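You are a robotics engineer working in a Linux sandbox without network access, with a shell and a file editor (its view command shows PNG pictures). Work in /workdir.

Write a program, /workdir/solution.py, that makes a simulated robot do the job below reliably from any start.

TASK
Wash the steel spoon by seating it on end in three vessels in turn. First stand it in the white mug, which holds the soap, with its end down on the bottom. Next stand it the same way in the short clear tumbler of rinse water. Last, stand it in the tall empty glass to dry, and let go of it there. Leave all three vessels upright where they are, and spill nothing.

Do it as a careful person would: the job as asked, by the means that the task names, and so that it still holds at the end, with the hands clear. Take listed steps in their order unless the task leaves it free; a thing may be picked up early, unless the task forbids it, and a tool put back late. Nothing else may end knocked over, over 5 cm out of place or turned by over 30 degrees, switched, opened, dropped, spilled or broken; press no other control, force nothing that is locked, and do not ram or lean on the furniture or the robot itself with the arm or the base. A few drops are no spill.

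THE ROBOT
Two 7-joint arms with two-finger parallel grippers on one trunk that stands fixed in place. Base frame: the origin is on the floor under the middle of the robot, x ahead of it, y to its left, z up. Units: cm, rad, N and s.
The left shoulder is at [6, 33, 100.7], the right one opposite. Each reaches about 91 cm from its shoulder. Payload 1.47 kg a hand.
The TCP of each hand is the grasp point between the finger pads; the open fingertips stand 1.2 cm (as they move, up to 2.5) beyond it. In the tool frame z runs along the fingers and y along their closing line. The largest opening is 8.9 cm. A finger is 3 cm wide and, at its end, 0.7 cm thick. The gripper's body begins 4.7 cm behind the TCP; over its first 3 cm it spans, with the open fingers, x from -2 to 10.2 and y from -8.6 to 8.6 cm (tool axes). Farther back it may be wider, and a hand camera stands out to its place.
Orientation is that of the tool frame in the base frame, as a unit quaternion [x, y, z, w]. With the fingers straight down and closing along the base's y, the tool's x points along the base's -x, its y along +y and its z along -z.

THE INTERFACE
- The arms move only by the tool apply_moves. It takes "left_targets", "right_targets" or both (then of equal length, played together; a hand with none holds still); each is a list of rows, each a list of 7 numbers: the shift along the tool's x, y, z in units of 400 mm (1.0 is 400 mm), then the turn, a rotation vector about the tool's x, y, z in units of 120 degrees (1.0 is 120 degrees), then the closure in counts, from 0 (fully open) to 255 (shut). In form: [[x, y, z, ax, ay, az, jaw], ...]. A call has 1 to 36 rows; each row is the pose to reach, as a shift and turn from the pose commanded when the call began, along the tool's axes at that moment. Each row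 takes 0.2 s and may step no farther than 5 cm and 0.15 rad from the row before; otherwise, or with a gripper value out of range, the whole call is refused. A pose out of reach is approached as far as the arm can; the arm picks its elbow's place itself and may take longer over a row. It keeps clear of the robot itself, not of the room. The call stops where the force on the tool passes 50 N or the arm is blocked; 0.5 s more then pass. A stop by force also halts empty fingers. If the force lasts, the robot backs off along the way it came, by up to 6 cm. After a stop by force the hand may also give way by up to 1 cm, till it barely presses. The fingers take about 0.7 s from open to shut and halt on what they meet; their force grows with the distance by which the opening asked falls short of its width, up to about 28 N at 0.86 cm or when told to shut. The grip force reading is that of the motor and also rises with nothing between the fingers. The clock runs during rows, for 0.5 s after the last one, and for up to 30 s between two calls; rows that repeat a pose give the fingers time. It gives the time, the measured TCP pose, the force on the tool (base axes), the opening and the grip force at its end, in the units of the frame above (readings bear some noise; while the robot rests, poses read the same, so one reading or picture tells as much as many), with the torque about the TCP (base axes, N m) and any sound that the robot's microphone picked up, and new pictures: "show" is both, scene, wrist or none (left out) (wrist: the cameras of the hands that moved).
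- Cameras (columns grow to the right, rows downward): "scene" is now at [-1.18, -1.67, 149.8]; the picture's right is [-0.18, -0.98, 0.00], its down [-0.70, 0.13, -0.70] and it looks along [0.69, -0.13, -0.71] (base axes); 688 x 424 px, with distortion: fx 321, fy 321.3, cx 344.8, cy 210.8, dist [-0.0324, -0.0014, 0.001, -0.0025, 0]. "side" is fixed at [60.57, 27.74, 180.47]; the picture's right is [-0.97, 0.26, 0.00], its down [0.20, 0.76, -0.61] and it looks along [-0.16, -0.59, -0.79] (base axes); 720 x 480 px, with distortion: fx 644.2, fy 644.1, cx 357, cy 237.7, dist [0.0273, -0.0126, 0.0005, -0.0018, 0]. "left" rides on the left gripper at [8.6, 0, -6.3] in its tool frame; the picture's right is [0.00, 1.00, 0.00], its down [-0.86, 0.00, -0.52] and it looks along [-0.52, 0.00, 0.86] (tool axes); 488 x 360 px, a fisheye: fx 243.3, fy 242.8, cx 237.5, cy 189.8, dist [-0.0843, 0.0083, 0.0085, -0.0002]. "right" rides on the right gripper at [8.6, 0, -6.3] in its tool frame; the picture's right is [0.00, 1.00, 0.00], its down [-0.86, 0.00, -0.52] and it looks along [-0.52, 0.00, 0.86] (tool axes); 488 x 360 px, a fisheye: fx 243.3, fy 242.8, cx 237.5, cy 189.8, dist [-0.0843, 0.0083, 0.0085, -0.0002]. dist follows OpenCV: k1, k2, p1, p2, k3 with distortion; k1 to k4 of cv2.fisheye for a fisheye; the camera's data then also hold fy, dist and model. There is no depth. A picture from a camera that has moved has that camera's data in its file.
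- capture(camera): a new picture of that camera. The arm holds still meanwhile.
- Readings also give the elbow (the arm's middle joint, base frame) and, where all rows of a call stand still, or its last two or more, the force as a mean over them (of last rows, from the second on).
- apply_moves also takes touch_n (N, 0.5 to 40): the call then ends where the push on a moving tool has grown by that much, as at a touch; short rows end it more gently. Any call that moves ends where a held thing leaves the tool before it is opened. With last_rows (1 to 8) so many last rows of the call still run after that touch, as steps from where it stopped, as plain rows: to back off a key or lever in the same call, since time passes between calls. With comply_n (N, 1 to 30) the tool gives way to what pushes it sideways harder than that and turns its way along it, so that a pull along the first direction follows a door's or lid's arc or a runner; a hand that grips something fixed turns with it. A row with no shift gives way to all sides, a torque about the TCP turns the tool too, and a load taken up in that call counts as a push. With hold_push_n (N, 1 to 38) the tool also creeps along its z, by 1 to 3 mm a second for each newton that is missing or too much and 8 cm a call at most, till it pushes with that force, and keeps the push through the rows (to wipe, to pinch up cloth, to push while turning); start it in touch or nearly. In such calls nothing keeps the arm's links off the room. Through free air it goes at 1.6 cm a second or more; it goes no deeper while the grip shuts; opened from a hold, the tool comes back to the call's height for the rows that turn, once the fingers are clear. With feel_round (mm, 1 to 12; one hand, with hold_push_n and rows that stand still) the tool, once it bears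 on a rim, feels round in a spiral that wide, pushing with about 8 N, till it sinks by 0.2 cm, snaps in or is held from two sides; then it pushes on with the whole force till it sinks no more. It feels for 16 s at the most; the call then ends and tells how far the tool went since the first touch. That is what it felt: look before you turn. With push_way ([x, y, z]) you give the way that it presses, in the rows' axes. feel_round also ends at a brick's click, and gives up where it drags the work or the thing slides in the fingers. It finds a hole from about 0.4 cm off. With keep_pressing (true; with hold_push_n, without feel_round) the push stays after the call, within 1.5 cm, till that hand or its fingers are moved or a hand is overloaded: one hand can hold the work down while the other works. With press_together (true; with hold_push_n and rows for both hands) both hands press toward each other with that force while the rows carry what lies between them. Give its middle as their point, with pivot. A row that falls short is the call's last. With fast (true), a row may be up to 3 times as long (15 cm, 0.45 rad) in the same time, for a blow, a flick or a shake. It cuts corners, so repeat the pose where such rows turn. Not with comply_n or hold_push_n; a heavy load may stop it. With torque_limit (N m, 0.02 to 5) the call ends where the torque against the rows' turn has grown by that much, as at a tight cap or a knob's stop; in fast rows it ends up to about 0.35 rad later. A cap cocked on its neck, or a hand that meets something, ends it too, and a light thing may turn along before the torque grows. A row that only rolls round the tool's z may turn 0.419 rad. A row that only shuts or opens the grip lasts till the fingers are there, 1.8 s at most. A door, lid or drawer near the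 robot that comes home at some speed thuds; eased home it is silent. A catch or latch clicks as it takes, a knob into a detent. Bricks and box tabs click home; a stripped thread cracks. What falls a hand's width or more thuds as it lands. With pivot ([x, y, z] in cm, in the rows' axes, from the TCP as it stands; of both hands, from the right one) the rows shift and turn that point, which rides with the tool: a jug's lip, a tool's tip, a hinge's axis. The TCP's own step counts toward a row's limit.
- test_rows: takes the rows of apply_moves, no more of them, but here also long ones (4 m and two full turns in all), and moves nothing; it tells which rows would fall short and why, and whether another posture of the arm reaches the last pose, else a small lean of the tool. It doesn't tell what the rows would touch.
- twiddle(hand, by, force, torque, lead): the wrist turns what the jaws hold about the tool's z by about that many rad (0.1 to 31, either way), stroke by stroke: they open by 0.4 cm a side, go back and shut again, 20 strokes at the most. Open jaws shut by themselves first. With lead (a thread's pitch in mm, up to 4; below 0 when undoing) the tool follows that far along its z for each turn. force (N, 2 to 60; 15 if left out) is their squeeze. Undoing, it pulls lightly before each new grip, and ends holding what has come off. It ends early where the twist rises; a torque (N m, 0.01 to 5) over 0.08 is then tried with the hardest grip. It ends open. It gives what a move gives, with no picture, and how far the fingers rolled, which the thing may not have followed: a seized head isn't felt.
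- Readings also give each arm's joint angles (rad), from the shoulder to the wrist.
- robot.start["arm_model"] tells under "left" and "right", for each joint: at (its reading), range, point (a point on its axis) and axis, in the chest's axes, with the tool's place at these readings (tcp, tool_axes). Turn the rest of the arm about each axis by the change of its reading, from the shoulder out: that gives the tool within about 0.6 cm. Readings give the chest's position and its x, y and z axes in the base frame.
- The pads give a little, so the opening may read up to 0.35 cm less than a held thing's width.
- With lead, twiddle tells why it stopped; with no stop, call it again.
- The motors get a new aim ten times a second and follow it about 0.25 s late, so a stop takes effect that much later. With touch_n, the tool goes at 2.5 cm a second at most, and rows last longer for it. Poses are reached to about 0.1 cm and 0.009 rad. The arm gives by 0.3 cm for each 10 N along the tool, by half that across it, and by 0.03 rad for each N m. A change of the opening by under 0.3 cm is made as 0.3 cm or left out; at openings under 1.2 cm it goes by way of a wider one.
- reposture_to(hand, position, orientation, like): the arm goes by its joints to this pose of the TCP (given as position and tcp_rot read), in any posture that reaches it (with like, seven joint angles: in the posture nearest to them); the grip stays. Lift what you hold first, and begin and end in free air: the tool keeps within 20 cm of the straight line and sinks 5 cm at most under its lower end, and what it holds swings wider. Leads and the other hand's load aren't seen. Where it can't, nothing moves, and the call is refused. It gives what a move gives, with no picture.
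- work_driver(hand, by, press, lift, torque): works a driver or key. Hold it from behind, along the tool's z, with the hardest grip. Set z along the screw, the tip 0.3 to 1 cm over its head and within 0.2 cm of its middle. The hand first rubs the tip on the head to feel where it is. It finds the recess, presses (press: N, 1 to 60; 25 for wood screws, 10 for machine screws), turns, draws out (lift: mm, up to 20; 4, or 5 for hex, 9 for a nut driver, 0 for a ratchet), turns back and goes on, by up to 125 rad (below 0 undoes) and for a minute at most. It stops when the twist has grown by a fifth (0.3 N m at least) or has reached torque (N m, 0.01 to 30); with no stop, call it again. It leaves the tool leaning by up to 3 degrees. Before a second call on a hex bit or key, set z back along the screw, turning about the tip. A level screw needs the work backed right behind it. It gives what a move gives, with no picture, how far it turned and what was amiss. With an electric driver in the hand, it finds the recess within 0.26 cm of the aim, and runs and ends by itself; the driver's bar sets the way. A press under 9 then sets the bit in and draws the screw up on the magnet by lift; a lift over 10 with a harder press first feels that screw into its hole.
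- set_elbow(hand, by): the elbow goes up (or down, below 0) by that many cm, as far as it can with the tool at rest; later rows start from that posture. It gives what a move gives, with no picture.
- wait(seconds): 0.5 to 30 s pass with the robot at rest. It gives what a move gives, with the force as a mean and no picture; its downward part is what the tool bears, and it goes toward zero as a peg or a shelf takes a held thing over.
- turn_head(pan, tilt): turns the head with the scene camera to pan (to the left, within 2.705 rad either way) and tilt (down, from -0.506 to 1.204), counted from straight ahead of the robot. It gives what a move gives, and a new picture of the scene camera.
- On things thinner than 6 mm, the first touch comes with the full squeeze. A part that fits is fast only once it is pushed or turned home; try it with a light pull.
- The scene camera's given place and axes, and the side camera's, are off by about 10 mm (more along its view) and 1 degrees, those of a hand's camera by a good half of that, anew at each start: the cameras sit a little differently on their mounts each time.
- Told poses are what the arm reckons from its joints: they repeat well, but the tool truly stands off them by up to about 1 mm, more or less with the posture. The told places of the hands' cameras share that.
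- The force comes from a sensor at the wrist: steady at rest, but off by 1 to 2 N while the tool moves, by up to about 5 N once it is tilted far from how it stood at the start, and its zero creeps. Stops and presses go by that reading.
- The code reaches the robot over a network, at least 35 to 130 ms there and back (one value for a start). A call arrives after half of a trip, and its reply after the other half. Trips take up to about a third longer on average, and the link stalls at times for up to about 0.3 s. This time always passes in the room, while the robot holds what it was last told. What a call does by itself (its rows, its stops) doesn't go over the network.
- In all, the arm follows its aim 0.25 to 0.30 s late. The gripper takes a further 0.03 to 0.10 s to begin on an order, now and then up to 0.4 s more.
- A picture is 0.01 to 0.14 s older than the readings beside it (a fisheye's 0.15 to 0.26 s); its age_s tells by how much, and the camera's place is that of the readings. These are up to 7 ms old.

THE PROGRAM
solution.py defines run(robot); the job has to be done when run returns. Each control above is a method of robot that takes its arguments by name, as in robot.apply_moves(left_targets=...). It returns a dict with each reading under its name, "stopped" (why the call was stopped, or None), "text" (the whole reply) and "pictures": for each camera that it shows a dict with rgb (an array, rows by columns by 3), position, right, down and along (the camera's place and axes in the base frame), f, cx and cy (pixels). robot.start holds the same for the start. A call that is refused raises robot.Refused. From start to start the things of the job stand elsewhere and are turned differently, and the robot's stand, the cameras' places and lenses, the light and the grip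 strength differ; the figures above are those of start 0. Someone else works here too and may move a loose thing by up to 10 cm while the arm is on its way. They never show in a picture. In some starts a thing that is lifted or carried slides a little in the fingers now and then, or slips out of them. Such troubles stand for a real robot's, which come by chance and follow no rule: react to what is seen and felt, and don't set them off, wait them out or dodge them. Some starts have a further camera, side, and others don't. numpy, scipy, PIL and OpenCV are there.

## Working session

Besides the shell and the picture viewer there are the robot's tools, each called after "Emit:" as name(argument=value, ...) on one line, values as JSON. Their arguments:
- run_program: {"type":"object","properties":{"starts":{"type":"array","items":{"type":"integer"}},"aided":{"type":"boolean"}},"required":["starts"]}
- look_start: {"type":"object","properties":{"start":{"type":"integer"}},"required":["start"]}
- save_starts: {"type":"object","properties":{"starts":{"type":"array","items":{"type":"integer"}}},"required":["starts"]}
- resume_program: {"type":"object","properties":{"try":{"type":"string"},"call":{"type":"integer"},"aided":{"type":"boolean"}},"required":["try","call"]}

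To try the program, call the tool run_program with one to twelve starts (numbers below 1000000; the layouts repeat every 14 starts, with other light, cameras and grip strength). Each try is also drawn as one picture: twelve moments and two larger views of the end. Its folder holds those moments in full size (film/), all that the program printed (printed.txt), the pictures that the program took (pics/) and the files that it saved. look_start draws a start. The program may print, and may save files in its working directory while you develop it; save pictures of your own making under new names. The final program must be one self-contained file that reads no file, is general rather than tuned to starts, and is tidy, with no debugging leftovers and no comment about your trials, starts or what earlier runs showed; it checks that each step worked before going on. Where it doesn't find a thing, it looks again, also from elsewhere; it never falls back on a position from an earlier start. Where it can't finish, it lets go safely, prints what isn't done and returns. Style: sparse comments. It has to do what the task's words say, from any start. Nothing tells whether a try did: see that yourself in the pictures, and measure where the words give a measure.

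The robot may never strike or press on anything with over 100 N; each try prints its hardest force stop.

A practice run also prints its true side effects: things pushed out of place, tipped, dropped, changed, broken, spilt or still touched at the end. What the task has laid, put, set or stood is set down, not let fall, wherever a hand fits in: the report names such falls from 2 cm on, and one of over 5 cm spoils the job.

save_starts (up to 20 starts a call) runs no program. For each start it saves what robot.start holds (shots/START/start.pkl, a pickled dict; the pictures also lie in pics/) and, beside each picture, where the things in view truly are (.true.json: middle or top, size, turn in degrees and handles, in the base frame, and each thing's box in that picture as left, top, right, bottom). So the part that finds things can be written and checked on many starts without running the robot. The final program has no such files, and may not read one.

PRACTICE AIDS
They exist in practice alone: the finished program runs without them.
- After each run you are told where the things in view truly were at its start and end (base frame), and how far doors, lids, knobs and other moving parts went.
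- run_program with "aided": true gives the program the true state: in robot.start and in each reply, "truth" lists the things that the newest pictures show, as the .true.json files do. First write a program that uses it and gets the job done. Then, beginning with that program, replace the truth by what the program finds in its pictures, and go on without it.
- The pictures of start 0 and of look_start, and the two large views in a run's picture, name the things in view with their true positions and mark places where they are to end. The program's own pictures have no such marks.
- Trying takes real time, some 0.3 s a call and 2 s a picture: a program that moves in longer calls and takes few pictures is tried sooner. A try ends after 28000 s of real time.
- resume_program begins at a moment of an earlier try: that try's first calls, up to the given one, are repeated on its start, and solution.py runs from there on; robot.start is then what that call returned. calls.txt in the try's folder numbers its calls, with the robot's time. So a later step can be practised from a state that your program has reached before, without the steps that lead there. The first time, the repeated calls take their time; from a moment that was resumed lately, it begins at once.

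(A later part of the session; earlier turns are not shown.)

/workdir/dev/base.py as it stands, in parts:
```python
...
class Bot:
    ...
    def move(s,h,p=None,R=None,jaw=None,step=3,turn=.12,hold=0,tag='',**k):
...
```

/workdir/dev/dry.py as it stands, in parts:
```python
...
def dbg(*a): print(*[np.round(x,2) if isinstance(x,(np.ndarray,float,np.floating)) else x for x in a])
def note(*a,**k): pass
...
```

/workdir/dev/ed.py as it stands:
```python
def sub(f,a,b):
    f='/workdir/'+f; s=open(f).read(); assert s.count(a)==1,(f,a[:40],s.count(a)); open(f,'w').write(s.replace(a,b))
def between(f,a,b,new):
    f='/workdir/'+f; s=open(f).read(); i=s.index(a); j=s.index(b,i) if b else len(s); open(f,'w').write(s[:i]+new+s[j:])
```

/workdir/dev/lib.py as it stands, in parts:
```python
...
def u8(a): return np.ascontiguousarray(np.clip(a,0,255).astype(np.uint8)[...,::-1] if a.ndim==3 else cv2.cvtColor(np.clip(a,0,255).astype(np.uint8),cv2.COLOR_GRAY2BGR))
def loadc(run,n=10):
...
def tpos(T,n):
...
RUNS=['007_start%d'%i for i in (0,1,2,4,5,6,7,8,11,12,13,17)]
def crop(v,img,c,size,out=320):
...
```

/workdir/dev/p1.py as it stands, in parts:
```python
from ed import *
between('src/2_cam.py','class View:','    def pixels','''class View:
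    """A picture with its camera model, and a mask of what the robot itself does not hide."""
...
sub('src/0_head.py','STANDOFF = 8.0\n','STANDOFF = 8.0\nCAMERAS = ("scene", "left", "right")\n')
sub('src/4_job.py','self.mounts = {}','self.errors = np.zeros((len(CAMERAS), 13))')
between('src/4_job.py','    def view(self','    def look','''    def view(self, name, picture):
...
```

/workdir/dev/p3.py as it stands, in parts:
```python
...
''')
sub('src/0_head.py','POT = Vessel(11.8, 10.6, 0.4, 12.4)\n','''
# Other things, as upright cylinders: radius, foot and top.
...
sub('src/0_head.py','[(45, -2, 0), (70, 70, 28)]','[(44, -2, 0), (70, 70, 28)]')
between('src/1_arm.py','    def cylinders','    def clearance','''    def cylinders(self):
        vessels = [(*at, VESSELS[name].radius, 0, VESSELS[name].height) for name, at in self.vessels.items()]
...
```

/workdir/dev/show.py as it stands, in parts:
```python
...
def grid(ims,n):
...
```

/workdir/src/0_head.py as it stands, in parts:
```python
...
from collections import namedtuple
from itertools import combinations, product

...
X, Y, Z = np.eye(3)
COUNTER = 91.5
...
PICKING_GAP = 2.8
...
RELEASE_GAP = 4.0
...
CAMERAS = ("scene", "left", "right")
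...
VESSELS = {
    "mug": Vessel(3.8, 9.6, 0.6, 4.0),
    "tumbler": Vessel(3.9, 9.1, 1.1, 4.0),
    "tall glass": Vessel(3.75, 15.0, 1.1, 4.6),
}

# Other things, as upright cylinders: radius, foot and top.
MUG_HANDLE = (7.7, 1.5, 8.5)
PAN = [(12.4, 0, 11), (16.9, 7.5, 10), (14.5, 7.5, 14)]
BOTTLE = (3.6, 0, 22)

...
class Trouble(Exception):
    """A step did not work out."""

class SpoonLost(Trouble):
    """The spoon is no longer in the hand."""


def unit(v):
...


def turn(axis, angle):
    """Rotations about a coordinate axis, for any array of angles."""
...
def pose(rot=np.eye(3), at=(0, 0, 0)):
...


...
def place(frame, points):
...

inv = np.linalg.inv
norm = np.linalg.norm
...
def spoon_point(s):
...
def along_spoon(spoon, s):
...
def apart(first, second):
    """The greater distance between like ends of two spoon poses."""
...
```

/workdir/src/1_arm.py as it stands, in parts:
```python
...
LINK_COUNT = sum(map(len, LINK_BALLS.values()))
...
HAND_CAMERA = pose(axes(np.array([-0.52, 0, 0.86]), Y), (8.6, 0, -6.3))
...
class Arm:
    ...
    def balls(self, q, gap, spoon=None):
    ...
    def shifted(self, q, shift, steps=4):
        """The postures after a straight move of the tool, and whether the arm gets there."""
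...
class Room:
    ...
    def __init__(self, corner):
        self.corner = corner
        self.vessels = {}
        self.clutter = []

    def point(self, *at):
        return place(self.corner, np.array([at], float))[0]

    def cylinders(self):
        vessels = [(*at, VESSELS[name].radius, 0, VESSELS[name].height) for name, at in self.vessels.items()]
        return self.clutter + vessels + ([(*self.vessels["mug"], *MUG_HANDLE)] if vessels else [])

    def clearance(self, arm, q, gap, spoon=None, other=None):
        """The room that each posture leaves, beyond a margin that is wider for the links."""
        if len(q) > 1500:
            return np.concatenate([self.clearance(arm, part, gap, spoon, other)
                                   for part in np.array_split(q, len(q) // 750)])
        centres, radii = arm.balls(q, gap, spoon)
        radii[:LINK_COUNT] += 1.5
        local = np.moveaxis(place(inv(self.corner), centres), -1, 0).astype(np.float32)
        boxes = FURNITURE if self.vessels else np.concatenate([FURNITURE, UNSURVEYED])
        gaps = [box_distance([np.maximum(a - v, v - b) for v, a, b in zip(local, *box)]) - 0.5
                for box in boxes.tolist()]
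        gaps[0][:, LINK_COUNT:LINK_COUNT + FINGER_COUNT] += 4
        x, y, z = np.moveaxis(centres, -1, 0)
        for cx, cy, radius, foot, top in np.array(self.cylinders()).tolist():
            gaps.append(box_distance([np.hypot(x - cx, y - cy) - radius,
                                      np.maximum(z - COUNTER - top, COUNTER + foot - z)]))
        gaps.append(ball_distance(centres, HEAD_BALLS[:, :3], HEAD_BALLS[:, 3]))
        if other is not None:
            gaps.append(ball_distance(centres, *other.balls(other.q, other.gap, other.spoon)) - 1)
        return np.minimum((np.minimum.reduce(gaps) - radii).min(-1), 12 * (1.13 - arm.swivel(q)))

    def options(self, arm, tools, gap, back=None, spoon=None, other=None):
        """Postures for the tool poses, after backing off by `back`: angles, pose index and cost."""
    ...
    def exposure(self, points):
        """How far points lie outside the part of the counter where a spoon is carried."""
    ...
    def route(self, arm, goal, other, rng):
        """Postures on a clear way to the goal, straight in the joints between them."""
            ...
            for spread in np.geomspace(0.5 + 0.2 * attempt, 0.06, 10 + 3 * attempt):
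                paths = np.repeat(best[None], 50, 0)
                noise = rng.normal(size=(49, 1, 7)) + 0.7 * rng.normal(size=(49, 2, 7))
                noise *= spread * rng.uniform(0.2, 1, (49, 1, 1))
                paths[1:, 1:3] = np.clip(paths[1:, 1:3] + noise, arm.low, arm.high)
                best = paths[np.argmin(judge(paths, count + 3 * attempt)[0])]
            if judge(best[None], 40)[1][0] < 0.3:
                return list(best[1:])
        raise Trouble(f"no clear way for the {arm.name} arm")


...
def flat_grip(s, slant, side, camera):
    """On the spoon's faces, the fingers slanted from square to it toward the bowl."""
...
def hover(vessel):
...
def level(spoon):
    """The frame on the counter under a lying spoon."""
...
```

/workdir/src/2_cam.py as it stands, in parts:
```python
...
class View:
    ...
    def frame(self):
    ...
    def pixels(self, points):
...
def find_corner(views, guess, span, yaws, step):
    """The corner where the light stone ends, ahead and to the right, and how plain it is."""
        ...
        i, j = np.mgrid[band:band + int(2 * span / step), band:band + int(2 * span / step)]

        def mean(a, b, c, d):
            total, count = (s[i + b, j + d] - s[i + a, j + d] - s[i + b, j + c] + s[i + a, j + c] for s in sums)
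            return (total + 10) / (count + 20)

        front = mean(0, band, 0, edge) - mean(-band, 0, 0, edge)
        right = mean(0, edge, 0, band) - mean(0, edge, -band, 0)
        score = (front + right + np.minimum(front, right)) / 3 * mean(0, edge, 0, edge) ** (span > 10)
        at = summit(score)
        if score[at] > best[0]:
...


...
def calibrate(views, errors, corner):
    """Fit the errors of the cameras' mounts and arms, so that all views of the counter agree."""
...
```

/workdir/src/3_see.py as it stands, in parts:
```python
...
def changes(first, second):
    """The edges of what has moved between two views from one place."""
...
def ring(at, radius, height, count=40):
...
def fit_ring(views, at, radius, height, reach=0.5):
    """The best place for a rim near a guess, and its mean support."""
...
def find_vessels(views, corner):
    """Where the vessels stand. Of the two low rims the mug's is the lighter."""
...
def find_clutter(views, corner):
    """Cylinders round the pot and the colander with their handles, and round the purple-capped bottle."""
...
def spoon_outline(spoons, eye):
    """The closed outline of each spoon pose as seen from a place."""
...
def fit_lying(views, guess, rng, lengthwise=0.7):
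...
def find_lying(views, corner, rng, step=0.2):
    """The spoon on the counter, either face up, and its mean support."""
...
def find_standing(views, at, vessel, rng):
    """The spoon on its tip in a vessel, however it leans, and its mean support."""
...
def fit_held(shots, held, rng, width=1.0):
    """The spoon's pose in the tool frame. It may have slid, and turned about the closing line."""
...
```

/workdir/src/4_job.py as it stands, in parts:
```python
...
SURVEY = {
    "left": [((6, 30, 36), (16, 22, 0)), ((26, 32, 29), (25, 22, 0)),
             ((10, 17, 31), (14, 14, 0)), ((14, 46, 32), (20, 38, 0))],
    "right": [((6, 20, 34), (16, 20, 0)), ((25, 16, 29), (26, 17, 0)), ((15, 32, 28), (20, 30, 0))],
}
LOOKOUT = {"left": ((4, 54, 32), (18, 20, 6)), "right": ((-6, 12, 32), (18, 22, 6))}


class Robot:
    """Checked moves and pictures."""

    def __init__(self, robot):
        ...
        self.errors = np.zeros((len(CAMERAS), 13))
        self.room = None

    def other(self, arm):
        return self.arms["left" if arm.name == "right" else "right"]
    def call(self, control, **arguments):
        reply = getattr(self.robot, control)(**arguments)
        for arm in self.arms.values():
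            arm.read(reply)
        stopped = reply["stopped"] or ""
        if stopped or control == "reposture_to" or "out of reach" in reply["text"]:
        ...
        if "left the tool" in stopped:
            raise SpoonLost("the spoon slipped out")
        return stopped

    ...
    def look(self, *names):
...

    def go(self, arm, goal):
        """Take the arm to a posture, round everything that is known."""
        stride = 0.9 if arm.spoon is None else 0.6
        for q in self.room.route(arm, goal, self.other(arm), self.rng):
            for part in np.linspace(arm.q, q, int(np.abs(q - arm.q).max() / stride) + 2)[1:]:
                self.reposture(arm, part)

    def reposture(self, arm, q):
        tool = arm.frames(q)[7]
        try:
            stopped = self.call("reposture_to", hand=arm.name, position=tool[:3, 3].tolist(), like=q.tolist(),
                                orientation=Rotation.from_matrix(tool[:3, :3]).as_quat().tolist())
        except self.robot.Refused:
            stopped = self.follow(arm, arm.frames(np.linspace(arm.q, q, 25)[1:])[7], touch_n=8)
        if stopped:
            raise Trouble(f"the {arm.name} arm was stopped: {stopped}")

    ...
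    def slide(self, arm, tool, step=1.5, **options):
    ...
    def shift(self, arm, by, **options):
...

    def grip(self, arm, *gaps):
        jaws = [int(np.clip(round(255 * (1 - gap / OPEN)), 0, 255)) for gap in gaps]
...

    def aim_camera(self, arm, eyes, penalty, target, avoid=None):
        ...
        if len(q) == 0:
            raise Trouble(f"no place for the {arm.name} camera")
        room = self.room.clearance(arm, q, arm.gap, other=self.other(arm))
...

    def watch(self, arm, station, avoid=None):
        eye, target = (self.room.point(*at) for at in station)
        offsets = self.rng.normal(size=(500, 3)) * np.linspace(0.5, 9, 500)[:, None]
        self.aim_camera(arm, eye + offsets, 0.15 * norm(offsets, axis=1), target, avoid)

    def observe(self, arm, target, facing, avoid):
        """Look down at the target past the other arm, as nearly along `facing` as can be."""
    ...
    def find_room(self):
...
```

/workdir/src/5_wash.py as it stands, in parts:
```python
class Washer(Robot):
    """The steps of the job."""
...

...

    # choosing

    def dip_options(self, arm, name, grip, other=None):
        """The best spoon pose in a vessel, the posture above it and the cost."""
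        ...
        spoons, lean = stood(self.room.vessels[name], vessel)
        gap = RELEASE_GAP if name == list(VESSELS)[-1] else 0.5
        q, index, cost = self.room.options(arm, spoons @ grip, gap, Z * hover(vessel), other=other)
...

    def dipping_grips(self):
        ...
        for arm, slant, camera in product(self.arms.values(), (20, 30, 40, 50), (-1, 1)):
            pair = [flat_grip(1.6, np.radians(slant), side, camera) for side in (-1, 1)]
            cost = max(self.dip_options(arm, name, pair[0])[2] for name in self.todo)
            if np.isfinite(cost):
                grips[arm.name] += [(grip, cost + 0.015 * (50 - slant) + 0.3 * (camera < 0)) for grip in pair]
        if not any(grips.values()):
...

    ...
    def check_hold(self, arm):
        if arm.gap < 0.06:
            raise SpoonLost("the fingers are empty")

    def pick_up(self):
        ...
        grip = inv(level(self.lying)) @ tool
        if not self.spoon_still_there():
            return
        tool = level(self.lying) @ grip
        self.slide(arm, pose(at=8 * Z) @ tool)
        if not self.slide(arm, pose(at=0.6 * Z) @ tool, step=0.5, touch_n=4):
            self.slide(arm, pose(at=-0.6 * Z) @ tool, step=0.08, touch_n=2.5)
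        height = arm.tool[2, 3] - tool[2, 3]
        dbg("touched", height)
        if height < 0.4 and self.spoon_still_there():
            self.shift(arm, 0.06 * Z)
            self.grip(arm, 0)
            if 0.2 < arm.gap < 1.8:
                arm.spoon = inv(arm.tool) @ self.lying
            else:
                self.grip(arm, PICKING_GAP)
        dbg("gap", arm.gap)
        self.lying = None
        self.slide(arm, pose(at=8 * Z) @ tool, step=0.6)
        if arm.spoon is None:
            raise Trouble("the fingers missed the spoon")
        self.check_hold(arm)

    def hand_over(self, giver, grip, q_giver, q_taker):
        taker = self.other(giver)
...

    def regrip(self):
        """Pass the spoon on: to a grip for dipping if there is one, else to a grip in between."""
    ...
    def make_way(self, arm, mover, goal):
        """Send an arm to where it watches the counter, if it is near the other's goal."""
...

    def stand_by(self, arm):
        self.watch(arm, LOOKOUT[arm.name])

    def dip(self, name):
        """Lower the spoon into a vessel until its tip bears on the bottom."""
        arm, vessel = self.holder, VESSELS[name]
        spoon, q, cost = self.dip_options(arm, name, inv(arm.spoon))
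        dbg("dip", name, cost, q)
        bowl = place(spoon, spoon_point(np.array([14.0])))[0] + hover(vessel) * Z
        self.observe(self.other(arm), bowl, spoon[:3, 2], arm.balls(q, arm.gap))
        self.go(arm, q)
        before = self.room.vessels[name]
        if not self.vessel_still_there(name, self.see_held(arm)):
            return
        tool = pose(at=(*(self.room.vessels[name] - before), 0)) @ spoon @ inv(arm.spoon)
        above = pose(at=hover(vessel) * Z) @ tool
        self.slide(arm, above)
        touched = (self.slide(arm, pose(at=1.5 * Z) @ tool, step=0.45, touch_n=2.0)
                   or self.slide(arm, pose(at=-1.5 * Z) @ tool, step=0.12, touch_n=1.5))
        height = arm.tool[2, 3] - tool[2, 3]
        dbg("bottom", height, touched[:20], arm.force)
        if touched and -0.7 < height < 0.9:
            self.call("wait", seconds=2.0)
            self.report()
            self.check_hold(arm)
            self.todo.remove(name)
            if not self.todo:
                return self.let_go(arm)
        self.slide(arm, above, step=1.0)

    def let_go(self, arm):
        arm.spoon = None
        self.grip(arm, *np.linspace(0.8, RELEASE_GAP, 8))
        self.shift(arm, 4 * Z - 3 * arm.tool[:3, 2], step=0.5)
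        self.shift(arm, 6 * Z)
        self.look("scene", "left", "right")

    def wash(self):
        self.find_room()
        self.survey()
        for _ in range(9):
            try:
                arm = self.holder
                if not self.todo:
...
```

```bash
cd /workdir/dev; cat > e23.py <<'EOF'
from lib import *
HR={n:[] for n in VESSELS}; ims=[]
for run in RUNS:
    if run[9:] in ('1','7'): continue
    J,V=loadc(run); P=find_vessels(V[:10],J.room.corner)
    for n,tag,k in J.notes:
        W=[v for v in V if n-3<v.n<=n]; T=W[-1].T
        if tag=='bottom':
            tip=along_spoon(W[0].tools[k['arm']]@k['spoon'],18.)[:2]; name=min(VESSELS,key=lambda m:norm(P[m]-tip)); ve=VESSELS[name]; p=P[name]
            HR[name].append([[fit_ring(W+W+V[:9],p,ve.rim+dr,ve.height+dh,.45)[1] for dr in (-.3,-.15,0,.15,.3)] for dh in (-.6,-.4,-.2,0,.2,.4)])
            if name=='tall glass':
                print(run,tpos(T,name)-p,tpos(V[-1].T,name)-p,T[name]['foot_top_z'])
                if len(ims)<6:
                  for v in W[1:]:
                    im=u8(v.rgb)
                    for q in v.pixels(ring(p,ve.rim,ve.height)): cv2.circle(im,tuple(q.round().astype(int).tolist()),1,(0,0,255),-1)
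                    ims.append(im)
for n in HR: print(n); print(np.mean(HR[n],0))
cv2.imwrite('/tmp/s.png',grid(ims,3))
EOF
python3 e23.py
```

```text
007_start0 [-1.1 -0.2] [-1.1 -0.2] [91.5, 106.5]
007_start2 [-0.2  -0.35] [-0.2  -0.35] [91.5, 106.5]
007_start4 [-0.05  0.1 ] [-0.05  0.1 ] [91.5, 106.5]
007_start5 [ 0.15 -0.  ] [ 0.15 -0.  ] [91.5, 106.5]
007_start8 [-0.5  -0.15] [-0.5  -0.15] [91.5, 106.5]
007_start12 [ 0.05 -0.  ] [ 0.05 -0.  ] [91.5, 106.5]
007_start13 [0.15 0.05] [0.15 0.05] [91.5, 106.5]
007_start17 [-0.4   1.15] [-0.4   1.15] [91.5, 106.5]
mug
[[0.41 0.49 0.56 0.58 0.55]
 [0.47 0.57 0.64 0.65 0.61]
 [0.54 0.65 0.72 0.73 0.65]
 [0.59 0.71 0.79 0.77 0.65]
 [0.62 0.71 0.75 0.69 0.58]
 [0.57 0.64 0.66 0.6  0.5 ]]
tumbler
[[0.35 0.42 0.45 0.44 0.39]
 [0.4  0.48 0.53 0.51 0.43]
 [0.46 0.55 0.59 0.57 0.46]
 [0.5  0.61 0.64 0.62 0.48]
 [0.52 0.63 0.66 0.59 0.44]
 [0.5  0.57 0.59 0.51 0.39]]
tall glass
[[0.36 0.4  0.43 0.42 0.38]
 [0.39 0.45 0.49 0.49 0.42]
 [0.45 0.55 0.58 0.55 0.48]
 [0.51 0.6  0.61 0.58 0.51]
 [0.5  0.57 0.59 0.56 0.48]
 [0.44 0.48 0.5  0.47 0.4 ]]
```

View /tmp/s.png

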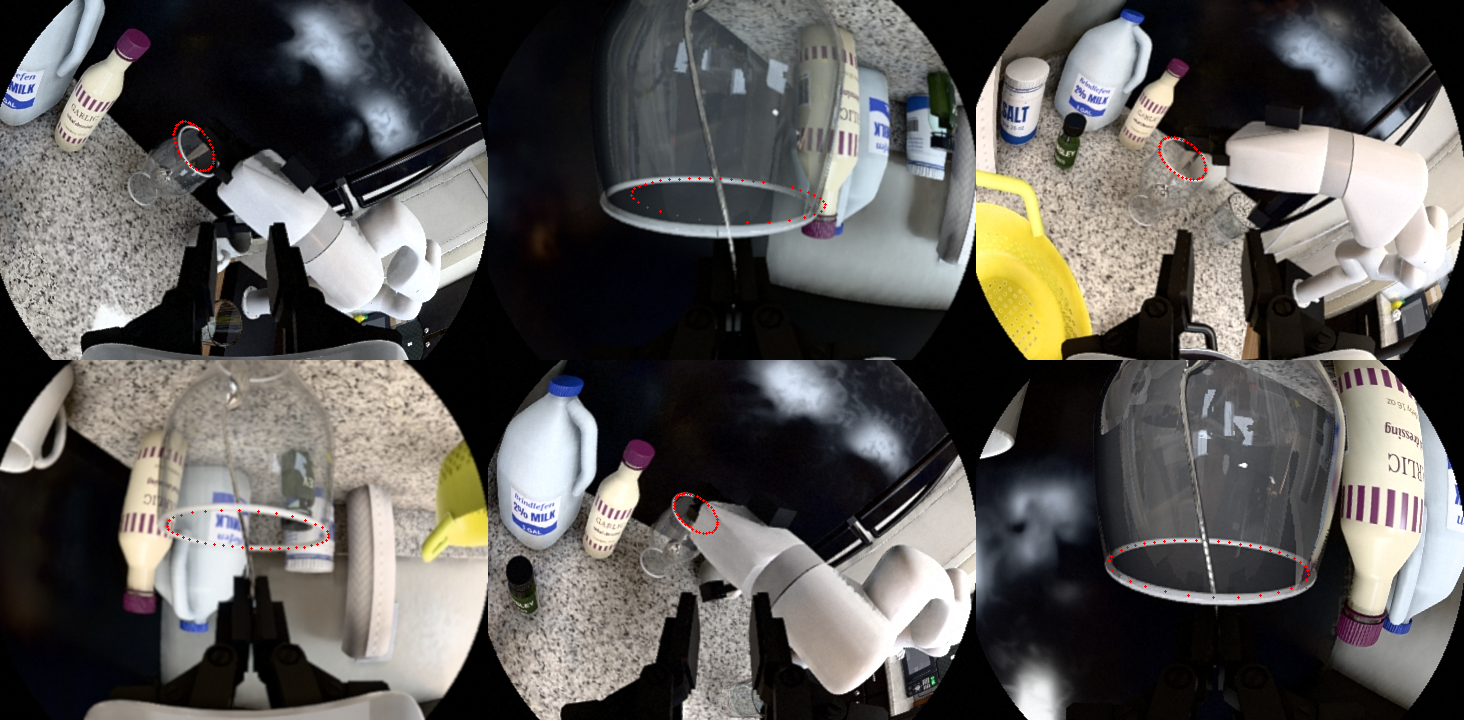

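```bash
cd /workdir/dev; cat > e24.py <<'EOF'
from lib import *
rng=np.random.default_rng(0); ims=[]
for run in RUNS:
    if run[9:] in ('1','7','6','11'): continue
    J,V=loadc(run); P=find_vessels(V[:10],J.room.corner); ve=VESSELS['tall glass']; W=V[-6:-3]; T=V[-1].T['spoon']
    at,s=fit_ring(V[-6:],P['tall glass'],ve.rim,ve.height,1.5); out=[]
    for U in (W,V[-6:],V[:10]):
        t=time.time(); S,sc=find_standing(U,at,ve,rng); out+=['| %.2f'%sc,place(inv(S),np.array([T['centre'],T['handles'][0]])).ravel()-[9.45,0,.9,6.85,0,.8]]
        if len(U)==6:
            for v in W[1:]:
                im,M=crop(v,u8(v.rgb),along_spoon(S,9.),26)
                for p in v.pixels(spoon_outline(S[None],v.frame[:3,3]))[0]: cv2.circle(im,tuple((M@[*p,1]).round().astype(int).tolist()),1,(0,0,255),-1)
                ims.append(im)
    print(run[9:],'%.2f'%s,*out[:-1],'%.1fs'%(time.time()-t))
cv2.imwrite('/tmp/s.png',grid(ims,4))
EOF
python3 e24.py
```

```text
0 0.66 | 0.27 [ 0.79  0.56 -2.89  0.81  0.83 -3.12] | 0.42 [ 0.04  0.02 -0.12  0.03 -0.08 -0.04] | 0.25 2.6s
2 0.52 | 0.30 [ 2.89 -7.41 -3.79  3.27 -8.67 -4.55] | 0.33 [-0.15  0.25 -0.1  -0.24  0.18  0.12] | 0.20 2.5s
4 0.68 | 0.37 [ 0.   -0.01  0.15 -0.06 -0.14  0.18] | 0.46 [ 0.02 -0.    0.18 -0.04 -0.14  0.2 ] | 0.27 2.5s
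5 0.59 | 0.29 [-0.27  1.39  0.3  -0.18  1.92  0.78] | 0.26 [-0.2   0.09 -0.12 -0.2   0.13  0.08] | 0.18 2.4s
8 0.55 | 0.44 [-0.03  0.01 -0.14 -0.06  0.01 -0.06] | 0.46 [-0.12 -0.01 -0.19 -0.14 -0.   -0.11] | 0.17 2.7s
12 0.49 | 0.34 [0.19 0.15 0.06 0.17 0.34 0.16] | 0.33 [ 0.04 -0.1   0.    0.01 -0.03  0.11] | 0.18 2.5s
13 0.54 | 0.36 [0.18 0.24 0.23 0.17 0.1  0.19] | 0.42 [ 0.1   0.15 -0.05  0.09  0.07  0.  ] | 0.15 2.5s
17 0.57 | 0.40 [ 0.09 -0.08  0.07  0.06 -0.1   0.17] | 0.40 [ 0.06 -0.02  0.12  0.04 -0.07  0.23] | 0.19 2.6s
```

View /tmp/s.png

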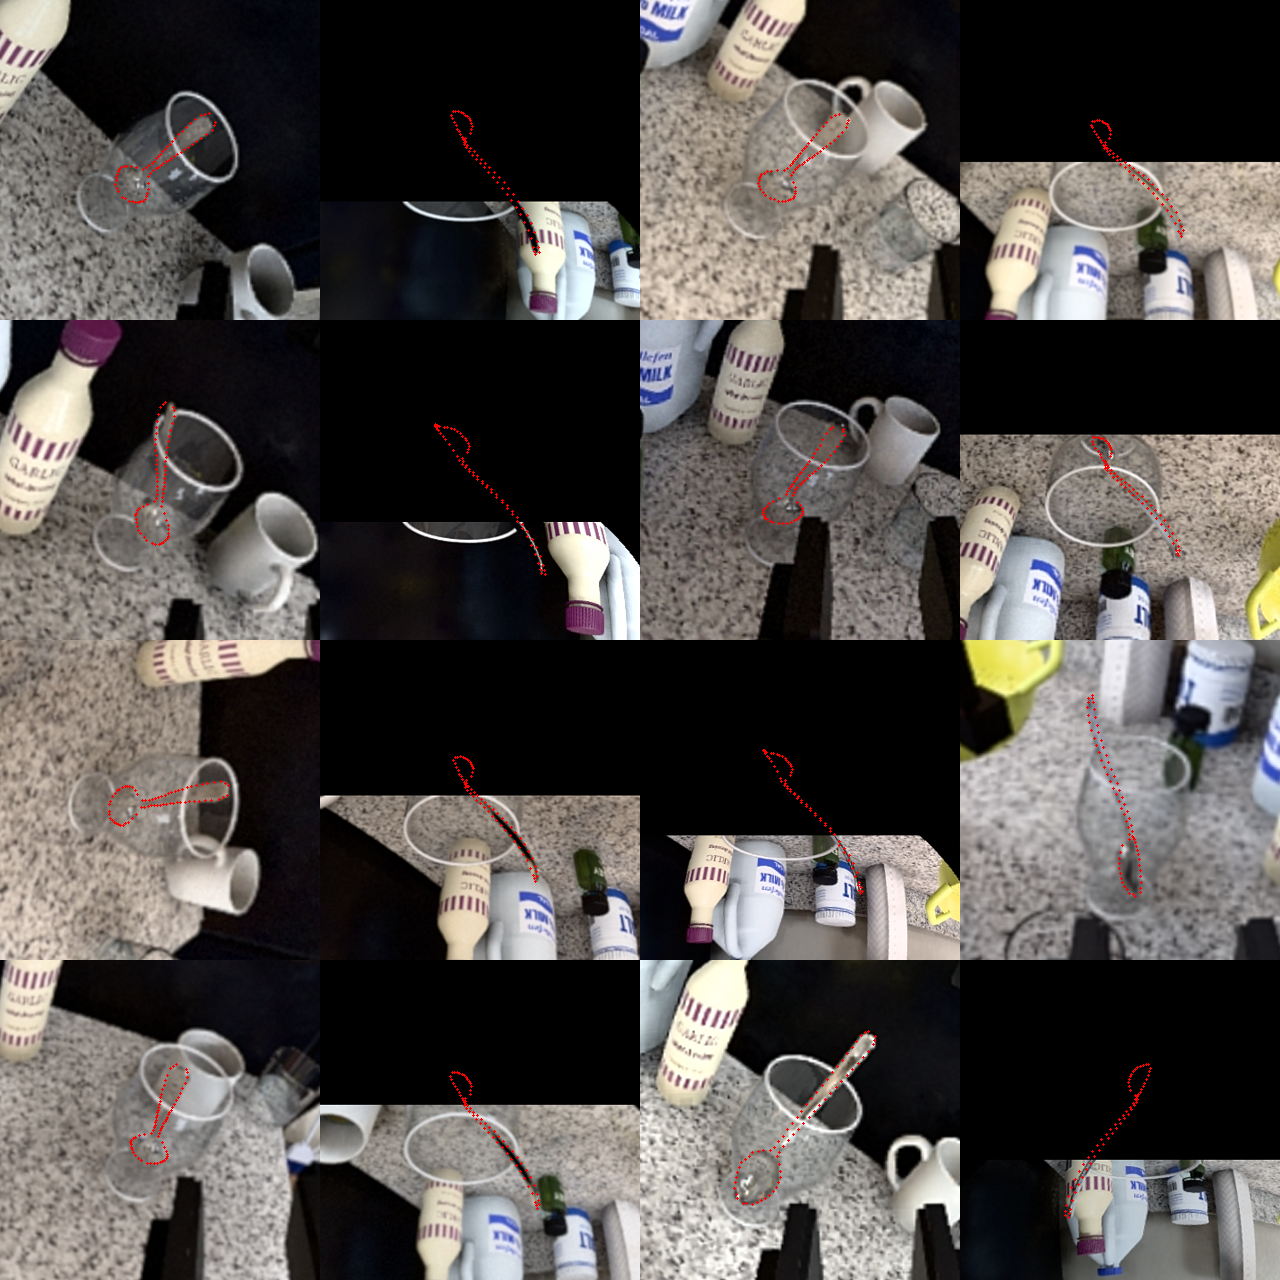

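```bash
cd /workdir/dev; cp -r ../src ../src_aided; cat > p4.py <<'EOF'
from ed import *
f='src/1_arm.py'
sub(f,'''        self.clutter = []
''','''        self.clutter = []
        self.surveyed = False
''')
between(f,'    def cylinders','    def clearance','''    def cylinders(self):
        found = list(self.clutter)
        for name, at in self.vessels.items():
            parts = [(VESSELS[name].radius, 0, VESSELS[name].height)] + [MUG_HANDLE] * (name == "mug")
            found += [(*at, *part) for part in (parts if self.surveyed else [STANDING_SPOON])]
        return found

''')
sub(f,'FURNITURE if self.vessels else','FURNITURE if self.surveyed else')
sub('src/0_head.py','MUG_HANDLE = (7.7, 1.5, 8.5)\n','MUG_HANDLE = (7.7, 1.5, 8.5)\nSTANDING_SPOON = (9, 0, 20)\n')
f='src/4_job.py'
between(f,'    def go(','    def reposture','''    def go(self, arm, goal):
        """Take the arm to a posture round everything that is known, planning anew if it strays."""
        stride = 0.9 if arm.spoon is None else 0.6
        for _ in range(3):
            way = [arm.q] + self.room.route(arm, goal, self.other(arm), self.rng)
            for q in np.vstack([np.linspace(a, b, int(np.abs(b - a).max() / stride) + 2)[1:]
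                                for a, b in zip(way, way[1:])]):
                self.reposture(arm, q)
                if np.abs(arm.q - q).max() > 0.4:
                    break
            if np.allclose(q, goal):
                return
        raise Trouble(f"the {arm.name} arm does not keep to its way")

''')
sub(f,'    def grip(self','''    def sidestep(self, arm, shifts):
        """Make the first of some straight moves that the arm has room for."""
        q, reached = arm.shifted(np.tile(arm.q, (len(shifts), 1)), np.array(shifts))
        room = np.where(reached, self.room.clearance(arm, q, arm.gap, arm.spoon, self.other(arm)), -np.inf)
        if room.max() > 0:
            self.shift(arm, shifts[np.argmax(np.minimum(room, 1.0))])

    def rise(self, arm):
        centres, radii = arm.balls(arm.q, arm.gap, arm.spoon)
        lack = COUNTER + 21 - (centres[:, 2] - radii)[LINK_COUNT:].min()
        if lack > 0:
            self.sidestep(arm, [share * lack * Z for share in (1, 0.75, 0.5, 0.25)])

    def grip(self''')
sub(f,'''        self.room = None
''','''        self.room = None
        self.setbacks = 0
''')
sub(f,'''        offsets = self.rng.normal''','''        eye[:2] += self.rng.normal(size=2) * min(2 * self.setbacks, 5)
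        offsets = self.rng.normal''')
sub('src/2_cam.py','''        score = (front + right + np.minimum(front, right)) / 3 * mean(0, edge, 0, edge) ** (span > 10)
''','''        score = (front + right + np.minimum(front, right)) / 3 * mean(0, edge, 0, edge) ** (span > 10) * (1 - yaw ** 2)
''')

f='src/5_wash.py'
sub(f,'flat_grip(1.6,','flat_grip(2.2,')
sub(f,'0.3 * (camera < 0)','1.0 * (camera < 0)')
sub(f,'''    # choosing
''','''    # looking

    def survey(self):
        """Look over the counter with the free hands, and find what stands and lies on it."""
        room, views = self.room, []
        for arm in sorted(self.arms.values(), key=lambda arm: arm.tool[2, 3]):
            for station in SURVEY[arm.name] + [LOOKOUT[arm.name]] if arm.spoon is None else ():
                with suppress(NoWay):
                    self.watch(arm, station)
                    views += self.look(arm.name)
        views += self.look("scene")
        note("survey", count=len(views))
        if not room.clutter:
            calibrate(views, self.errors, room.corner)
            room.corner, _ = find_corner(views[:-1], room.corner, 5, np.linspace(-0.08, 0.08, 17), 0.25)
            room.clutter = find_clutter(views, room.corner)
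        room.vessels = find_vessels(views, room.corner)
        dbg("room", room.corner[:2, 3], room.corner[1, 0], *room.vessels.values())
        if self.holder is None:
            self.lying, plain = find_lying(views, room.corner, self.rng)
            dbg("spoon", along_spoon(self.lying, 9.45), self.lying[:3, 0], self.lying[2, 2])
            if plain < 0.33:
                raise Trouble("the spoon was not found")
        room.surveyed = True

    def lose_track(self):
        for arm in self.arms.values() if self.room.surveyed else ():
            self.rise(arm)
        self.room.surveyed = False

    def spoon_still_there(self):
        before = self.lying
        self.lying, plain = fit_lying(self.look(*CAMERAS), before, self.rng, 3)
        dbg("still there", plain, apart(before, self.lying))
        note("lying", old=before)
        return plain > 0.25 and apart(before, self.lying) < 1.2

    def find_rim(self, name, views, near):
        at, plain = fit_ring(views, near, VESSELS[name].rim, VESSELS[name].height, 1.5)
        dbg("rim", plain, at - near)
        return at if plain > 0.3 else None

    def see_held(self, arm):
        """Measure the spoon in the hand, from pictures on both sides of a small move."""
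        spoon, home = arm.tool @ arm.spoon, arm.aim
        sight = along_spoon(spoon, 9.0) - (self.other(arm).tool @ HAND_CAMERA)[:3, 3]
        across = 3.5 * unit(np.cross(sight, spoon[:3, 0]))
        self.sidestep(arm, [Z + across, Z - across, 3 * Z + across, 3 * Z - across, 2 * Z])
        aside, firsts = arm.tool, self.look(*CAMERAS)
        self.slide(arm, home)
        seconds, shots = self.look(*CAMERAS), []
        self.check_hold(arm)
        for first, second in zip(firsts, seconds):
            edges = (first.edges, second.edges) if first.name == arm.name else (changes(first, second),) * 2
            shots += zip((first, second), edges, (aside, arm.tool))
        held, plain = max((fit_held(shots, arm.spoon, self.rng, width) for width in (1, 2.5)), key=lambda fit: fit[1])
        note("held", arm=arm.name, spoon=arm.spoon, fit=held)
        dbg("held", plain, apart(held, arm.spoon), place(inv(held), 0.8 * Z[None])[0], arm.gap)
        if plain < 0.27:
            raise Trouble("the spoon was not seen in the hand")
        before, arm.spoon = arm.spoon, held
        if apart(before, held) > 2.5:
            raise Trouble("the spoon has shifted in the fingers")
        return firsts + seconds

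    # choosing
''')
between(f,'        if not self.spoon_still_there():','    def hand_over','''        if not self.spoon_still_there():
            raise Moved("the spoon is no longer where it lay")
        tool = level(self.lying) @ grip
        self.slide(arm, pose(at=8 * Z) @ tool)
        if not self.slide(arm, pose(at=0.6 * Z) @ tool, step=0.5, touch_n=4):
            self.slide(arm, pose(at=-0.6 * Z) @ tool, step=0.08, touch_n=2.5)
        height = arm.tool[2, 3] - tool[2, 3]
        dbg("touched", height)
        if height < 0.4 and self.spoon_still_there():
            self.shift(arm, 0.06 * Z)
            self.grip(arm, 0)
            if 0.2 < arm.gap < 1.8:
                arm.spoon = inv(arm.tool) @ self.lying
            else:
                self.grip(arm, PICKING_GAP)
        dbg("gap", arm.gap)
        self.slide(arm, pose(at=8 * Z) @ tool, step=0.6)
        if arm.spoon is None:
            raise Moved("the fingers did not get the spoon")
        self.check_hold(arm)

''')
between(f,'    def stand_by',None,'''    def dip(self, name):
        """Lower the spoon into a vessel until its tip bears on the bottom."""
        arm, vessel = self.holder, VESSELS[name]
        spoon, q, cost = self.dip_options(arm, name, inv(arm.spoon))
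        dbg("dip", name, cost, q)
        self.observe(self.other(arm), along_spoon(spoon, 14.0) + hover(vessel) * Z, spoon[:3, 2], arm.balls(q, arm.gap))
        self.go(arm, q)
        at = self.find_rim(name, self.see_held(arm), self.room.vessels[name])
        if at is None:
            raise Moved(f"the {name} is no longer where it stood")
        tool = pose(at=(*(at - self.room.vessels[name]), 0)) @ spoon @ inv(arm.spoon)
        self.room.vessels[name] = at
        above = pose(at=hover(vessel) * Z) @ tool
        self.slide(arm, above)
        touched = (self.slide(arm, pose(at=1.5 * Z) @ tool, step=0.45, touch_n=2.0)
                   or self.slide(arm, pose(at=-1.5 * Z) @ tool, step=0.12, touch_n=1.5))
        dbg("bottom", arm.tool[2, 3] - tool[2, 3], touched[:20], arm.force)
        seated = touched and -0.7 < arm.tool[2, 3] - tool[2, 3] < 0.7
        if seated:
            self.call("wait", seconds=2.0)
            self.check_hold(arm)
            seated = self.find_rim(name, self.look(*CAMERAS), at) is not None
            note("bottom", arm=arm.name, spoon=arm.spoon)
        if seated:
            self.todo.remove(name)
        if not self.todo:
            return self.let_go(arm)
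        self.slide(arm, above, step=1.0)
        if not seated:
            raise Trouble(f"the spoon did not come to stand on the bottom of the {name}")

    def let_go(self, arm):
        arm.spoon = None
        self.grip(arm, *np.linspace(0.8, RELEASE_GAP, 8))
        self.shift(arm, 4 * Z - 3 * arm.tool[:3, 2], step=0.5)
        self.sidestep(arm, [6 * Z, 3 * Z])
        self.lose_track()

    def put_down(self, arm):
        """Set the spoon on a free part of the counter, as flat as the grip allows."""
        x, y, yaw, dip, roll = self.rng.uniform((12, 10, 0, 0, 0), (34, 38, 2 * np.pi, 0.7, 2 * np.pi), (3000, 5)).T
        rots = turn(2, yaw) @ turn(1, dip) @ turn(0, roll)
        spots = place(self.room.corner, np.column_stack([x, y, np.full_like(x, 3.5)]))
        tools = pose(rots, spots - rots @ spoon_point(16.5)) @ inv(arm.spoon)
        q, index, cost = self.room.options(arm, tools, RELEASE_GAP, spoon=arm.spoon)
        if len(q) == 0:
            raise NoWay("no place to put the spoon down")
        cost += (10 * dip + 1 - np.cos(roll) + 2 * tools[:, 2, 2] + self.room.exposure(tools[:, :3, 3]))[index]
        self.make_way(self.other(arm), arm, q[np.argmin(cost)])
        self.go(arm, q[np.argmin(cost)])
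        self.shift(arm, -8 * Z, step=0.25, touch_n=2.0)
        self.let_go(arm)

    def fit_to_dip(self, arm):
        depth = place(inv(arm.spoon), 0.8 * Z[None])[0, 0]
        return 0.3 < depth < 4.5 and self.dip_options(arm, self.todo[0], inv(arm.spoon))[0] is not None

    def advance(self):
        arm = self.holder
        if not self.room.surveyed:
            self.survey()
        elif arm is None:
            self.pick_up()
        elif self.setbacks >= 4:
            self.put_down(arm)
        elif self.fit_to_dip(arm):
            self.dip(self.todo[0])
        else:
            self.regrip()

    def wash(self):
        for _ in range(36):
            if not self.todo or self.setbacks > 5:
                break
            try:
                self.advance()
                self.setbacks = 0
            except Trouble as trouble:
                print(f"Setback: {trouble}.")
                self.setbacks += 1
                if isinstance(trouble, Moved):
                    with suppress(Trouble):
                        self.lose_track()

    def withdraw(self):
        """Free the hands and take them clear. Tells whether the spoon is seen to stand in the glass."""
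        for _ in range(3):
            if self.holder:
                with suppress(Trouble):
                    self.put_down(self.holder)
        views = []
        for arm in sorted(self.arms.values(), key=lambda arm: -arm.tool[0, 3]):
            stations = [LOOKOUT[arm.name]]
            if not self.todo:
                glass = place(inv(self.room.corner), np.array([(*self.room.vessels[LAST], COUNTER + 13)]))[0]
                stations[:0] = [(glass + offset, glass) for offset in INSPECTION[arm.name]]
            for station in stations:
                with suppress(Trouble):
                    self.watch(arm, station)
                    views += self.look(arm.name)
        if self.todo:
            return False
        views += self.look("scene")
        at = self.find_rim(LAST, views, self.room.vessels[LAST])
        dbg("standing", at is not None and find_standing(views, at, VESSELS[LAST], self.rng)[1])
        return at is not None and find_standing(views, at, VESSELS[LAST], self.rng)[1] > 0.27


def run(robot):
    washer = Washer(robot)
    try:
        washer.find_room()
        washer.wash()
        if not washer.withdraw():
            print("The spoon is not seen standing in the tall glass.")
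    except (Trouble, robot.Refused) as trouble:
        print(f"Stopped: {trouble}.")
    for name in washer.todo:
        print(f"Not done: standing the spoon in the {name}.")
''')
sub(f,'name == list(VESSELS)[-1]','name == LAST')
sub('src/0_head.py','''}

# Other things''','''}
LAST = "tall glass"

# Other things''')
sub('src/0_head.py','''class SpoonLost(Trouble):
    """The spoon is no longer in the hand."""
''','''class Moved(Trouble):
    """A thing is not where it was taken to be."""


class NoWay(Trouble):
    """An arm cannot get to where it is wanted."""
''')
sub('src/0_head.py','from itertools','from contextlib import suppress\nfrom itertools')
sub(f,'''            raise SpoonLost("the fingers are empty")''','''            arm.spoon = None
            raise Moved("the fingers are empty")''')
sub('src/1_arm.py','raise Trouble(f"no clear way','raise NoWay(f"no clear way')
f='src/4_job.py'
sub(f,'''            raise SpoonLost("the spoon slipped out")''','''            for arm in self.arms.values():
                arm.spoon = None
            raise Moved("the spoon slipped out")''')
sub(f,'raise Trouble(f"no place for','raise NoWay(f"no place for')
sub(f,'raise Trouble(f"the {arm.name} arm does not','raise NoWay(f"the {arm.name} arm does not')
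sub(f,'''

class Robot:''','''
# Where the cameras stand for the last look, from the tall glass.
INSPECTION = {"left": [(-2, 20, 17), (-15, 15, 17)], "right": [(-12, 2, 22), (-22, -2, 17)]}


class Robot:''')
sub(f,'''(18, 22, 6))}

# Where the cameras''','''(18, 22, 6))}
# Where the cameras''')
EOF
python3 p4.py; cat > build.sh <<'EOF'
cd /workdir/dev; cat ../src/[0-9]_*.py rec.py > ../solution.py; python3 -m pyflakes ../solution.py 2>/dev/null | head
EOF
sh build.sh
python3 - <<'EOF'
from ed import *
between('dev/dry.py','Washer.survey=lambda','import time','''def _survey(s):
    R=s.room
    for h in ('left','right'):
        for st in SURVEY[h]+[LOOKOUT[h]]: s.watch(s.arms[h],st)
    print('corner err',R.corner[:2,3]-off(i)[:2]-[42,-38],R.corner[1,0].round(2)); R.corner=pose(at=off(i)+[42,-38,91.5]); T=s.robot.truth
    for n in VESSELS:
        a=np.radians(T[n]['yaw']); R.vessels[n]=np.array(T[n]['centre'][:2])-(n=='mug')*1.85*np.array([np.cos(a),np.sin(a)])
    R.clutter=[(*R.point(x,y,0)[:2],*p) for x,y in ((13.2,57),(38.8,54.3)) for p in PAN]+[(*R.point(39.2,10,0)[:2],*BOTTLE)]
    s.lying=pose(turn(2,np.radians(T['spoon']['yaw'])),[*T['spoon']['centre'][:2],91.5])@pose(at=(-9.45,0,0)); R.surveyed=True
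Washer.survey=_survey; Washer.look=lambda *a:[]; Washer.spoon_still_there=lambda s:True; Washer.see_held=lambda *a:[]; Washer.find_rim=lambda s,n,v,near:near
find_standing=lambda *a:(0,1)
''')
EOF
(OMP_NUM_THREADS=1 python3 dry.py 0 1 2 3 4 5 6 > /tmp/d1.txt 2>&1 & OMP_NUM_THREADS=1 python3 dry.py 7 8 9 10 11 12 13 > /tmp/d2.txt 2>&1; wait); cat /tmp/d1.txt /tmp/d2.txt | grep -v -E '^(touched|gap|taken|bottom|standing)' | cut -c1-60 | sed -E 's/^(dip [a-z ]+[0-9.]+|meeting [0-9.]+).*/\1/' | tr '\n' ';' | sed 's/=====/\n/g'
```

```text
 0;corner err [-1.25  0.25] 0.0;pick 5.03;picker left [ 0.54 -0.   -0.84  7.4  -0.    2.91];meeting 5.22;dip mug 0.56;dip tumbler 0.14;dip tall glass 1.71;91 20.62447452545166;
 1;corner err [-0.75  0.75] 0.0;pick 4.33;picker left [-0.41  0.   -0.91  8.15  0.    2.89];meeting 5.37;dip mug 0.63;dip tumbler 0.15;dip tall glass 1.72;SHORT [[-1.03103046 -0.26697751  0.99401613  2.14407968  2.2;76 17.663192987442017;
 2;corner err [-1.75  0.75] 0.0;pick 4.41;picker left [-0.41  0.   -0.91  8.15  0.    2.89];meeting 5.52;dip mug 0.43;dip tumbler 0.11;dip tall glass 1.99;78 15.940883874893188;
 3;corner err [-2.75 -0.25] 0.0;pick 5.73;picker left [-0.54 -0.   -0.84 10.6   0.    2.91];meeting 6.41;dip mug 0.78;dip tumbler 0.11;dip tall glass 2.55;85 14.816301822662354;
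 4;corner err [-1.25  0.25] 0.0;pick 5.91;picker left [ 0.67  0.   -0.74  7.94  0.    2.86];meeting 5.53;dip mug 0.59;dip tumbler 0.22;dip tall glass 1.71;86 16.951295614242554;
 5;corner err [-1.75  0.75] 0.0;pick 3.88;picker left [-0.21  0.   -0.98  8.14  0.    2.76];meeting 4.92;dip mug 0.67;dip tumbler 0.1;dip tall glass 1.83;84 19.399674892425537;
 6;corner err [-0.75 -0.75] 0.0;pick 4.31;picker left [-0.41  0.   -0.91  8.15  0.    2.89];meeting 5.75;dip mug 0.33;dip tumbler 0.08;dip tall glass 1.87;78 15.251205682754517;
 7;corner err [-0.75 -0.25] 0.0;pick 4.1;picker left [-0.21  0.   -0.98  8.14  0.    2.76];meeting 4.64;dip mug 0.73;dip tumbler 0.21;dip tall glass 2.04;80 18.399120330810547;
 8;corner err [-0.25  0.25] 0.0;pick 4.48;picker left [-0.41  0.   -0.91  8.15 -0.    2.89];meeting 5.26;dip mug 0.49;dip tumbler 0.08;dip tall glass 1.92;74 16.450698375701904;
 9;corner err [-1.25  1.25] 0.0;pick 4.02;picker left [ 0.54  0.   -0.84  8.4   0.    2.91];meeting 4.86;dip mug 0.88;dip tumbler 0.12;dip tall glass 1.53;87 16.00309705734253;
 10;corner err [-1.63202717  0.47209695] -0.05;pick 3.75;picker left [ 0.21  0.   -0.98  8.86  0.    2.76];meeting 3.82;dip mug 0.44;dip tumbler 0.06;dip tall glass 1.83;78 16.93879771232605;
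 11;corner err [-0.75 -0.75] 0.0;pick 4.96;picker left [-0.67  0.   -0.74 11.06  0.    2.86];meeting 5.72;dip mug 0.67;dip tumbler 0.18;dip tall glass 1.84;90 15.29469609260559;
 12;corner err [-0.75  0.25] 0.0;pick 4.19;picker left [-0.21  0.   -0.98  8.14  0.    2.76];meeting 5.07;dip mug 0.91;dip tumbler 0.27;dip tall glass 1.59;SHORT [[-1.59086609 -0.25035759  1.73934679  1.91356127 -1.8;80 17.42377209663391;
 13;corner err [-0.75  0.75] 0.0;pick 4.68;picker left [-0.54  0.   -0.84  8.6   0.    2.91];meeting 4.94;dip mug 0.45;dip tumbler 0.17;dip tall glass 1.79;79 16.239686965942383;
```

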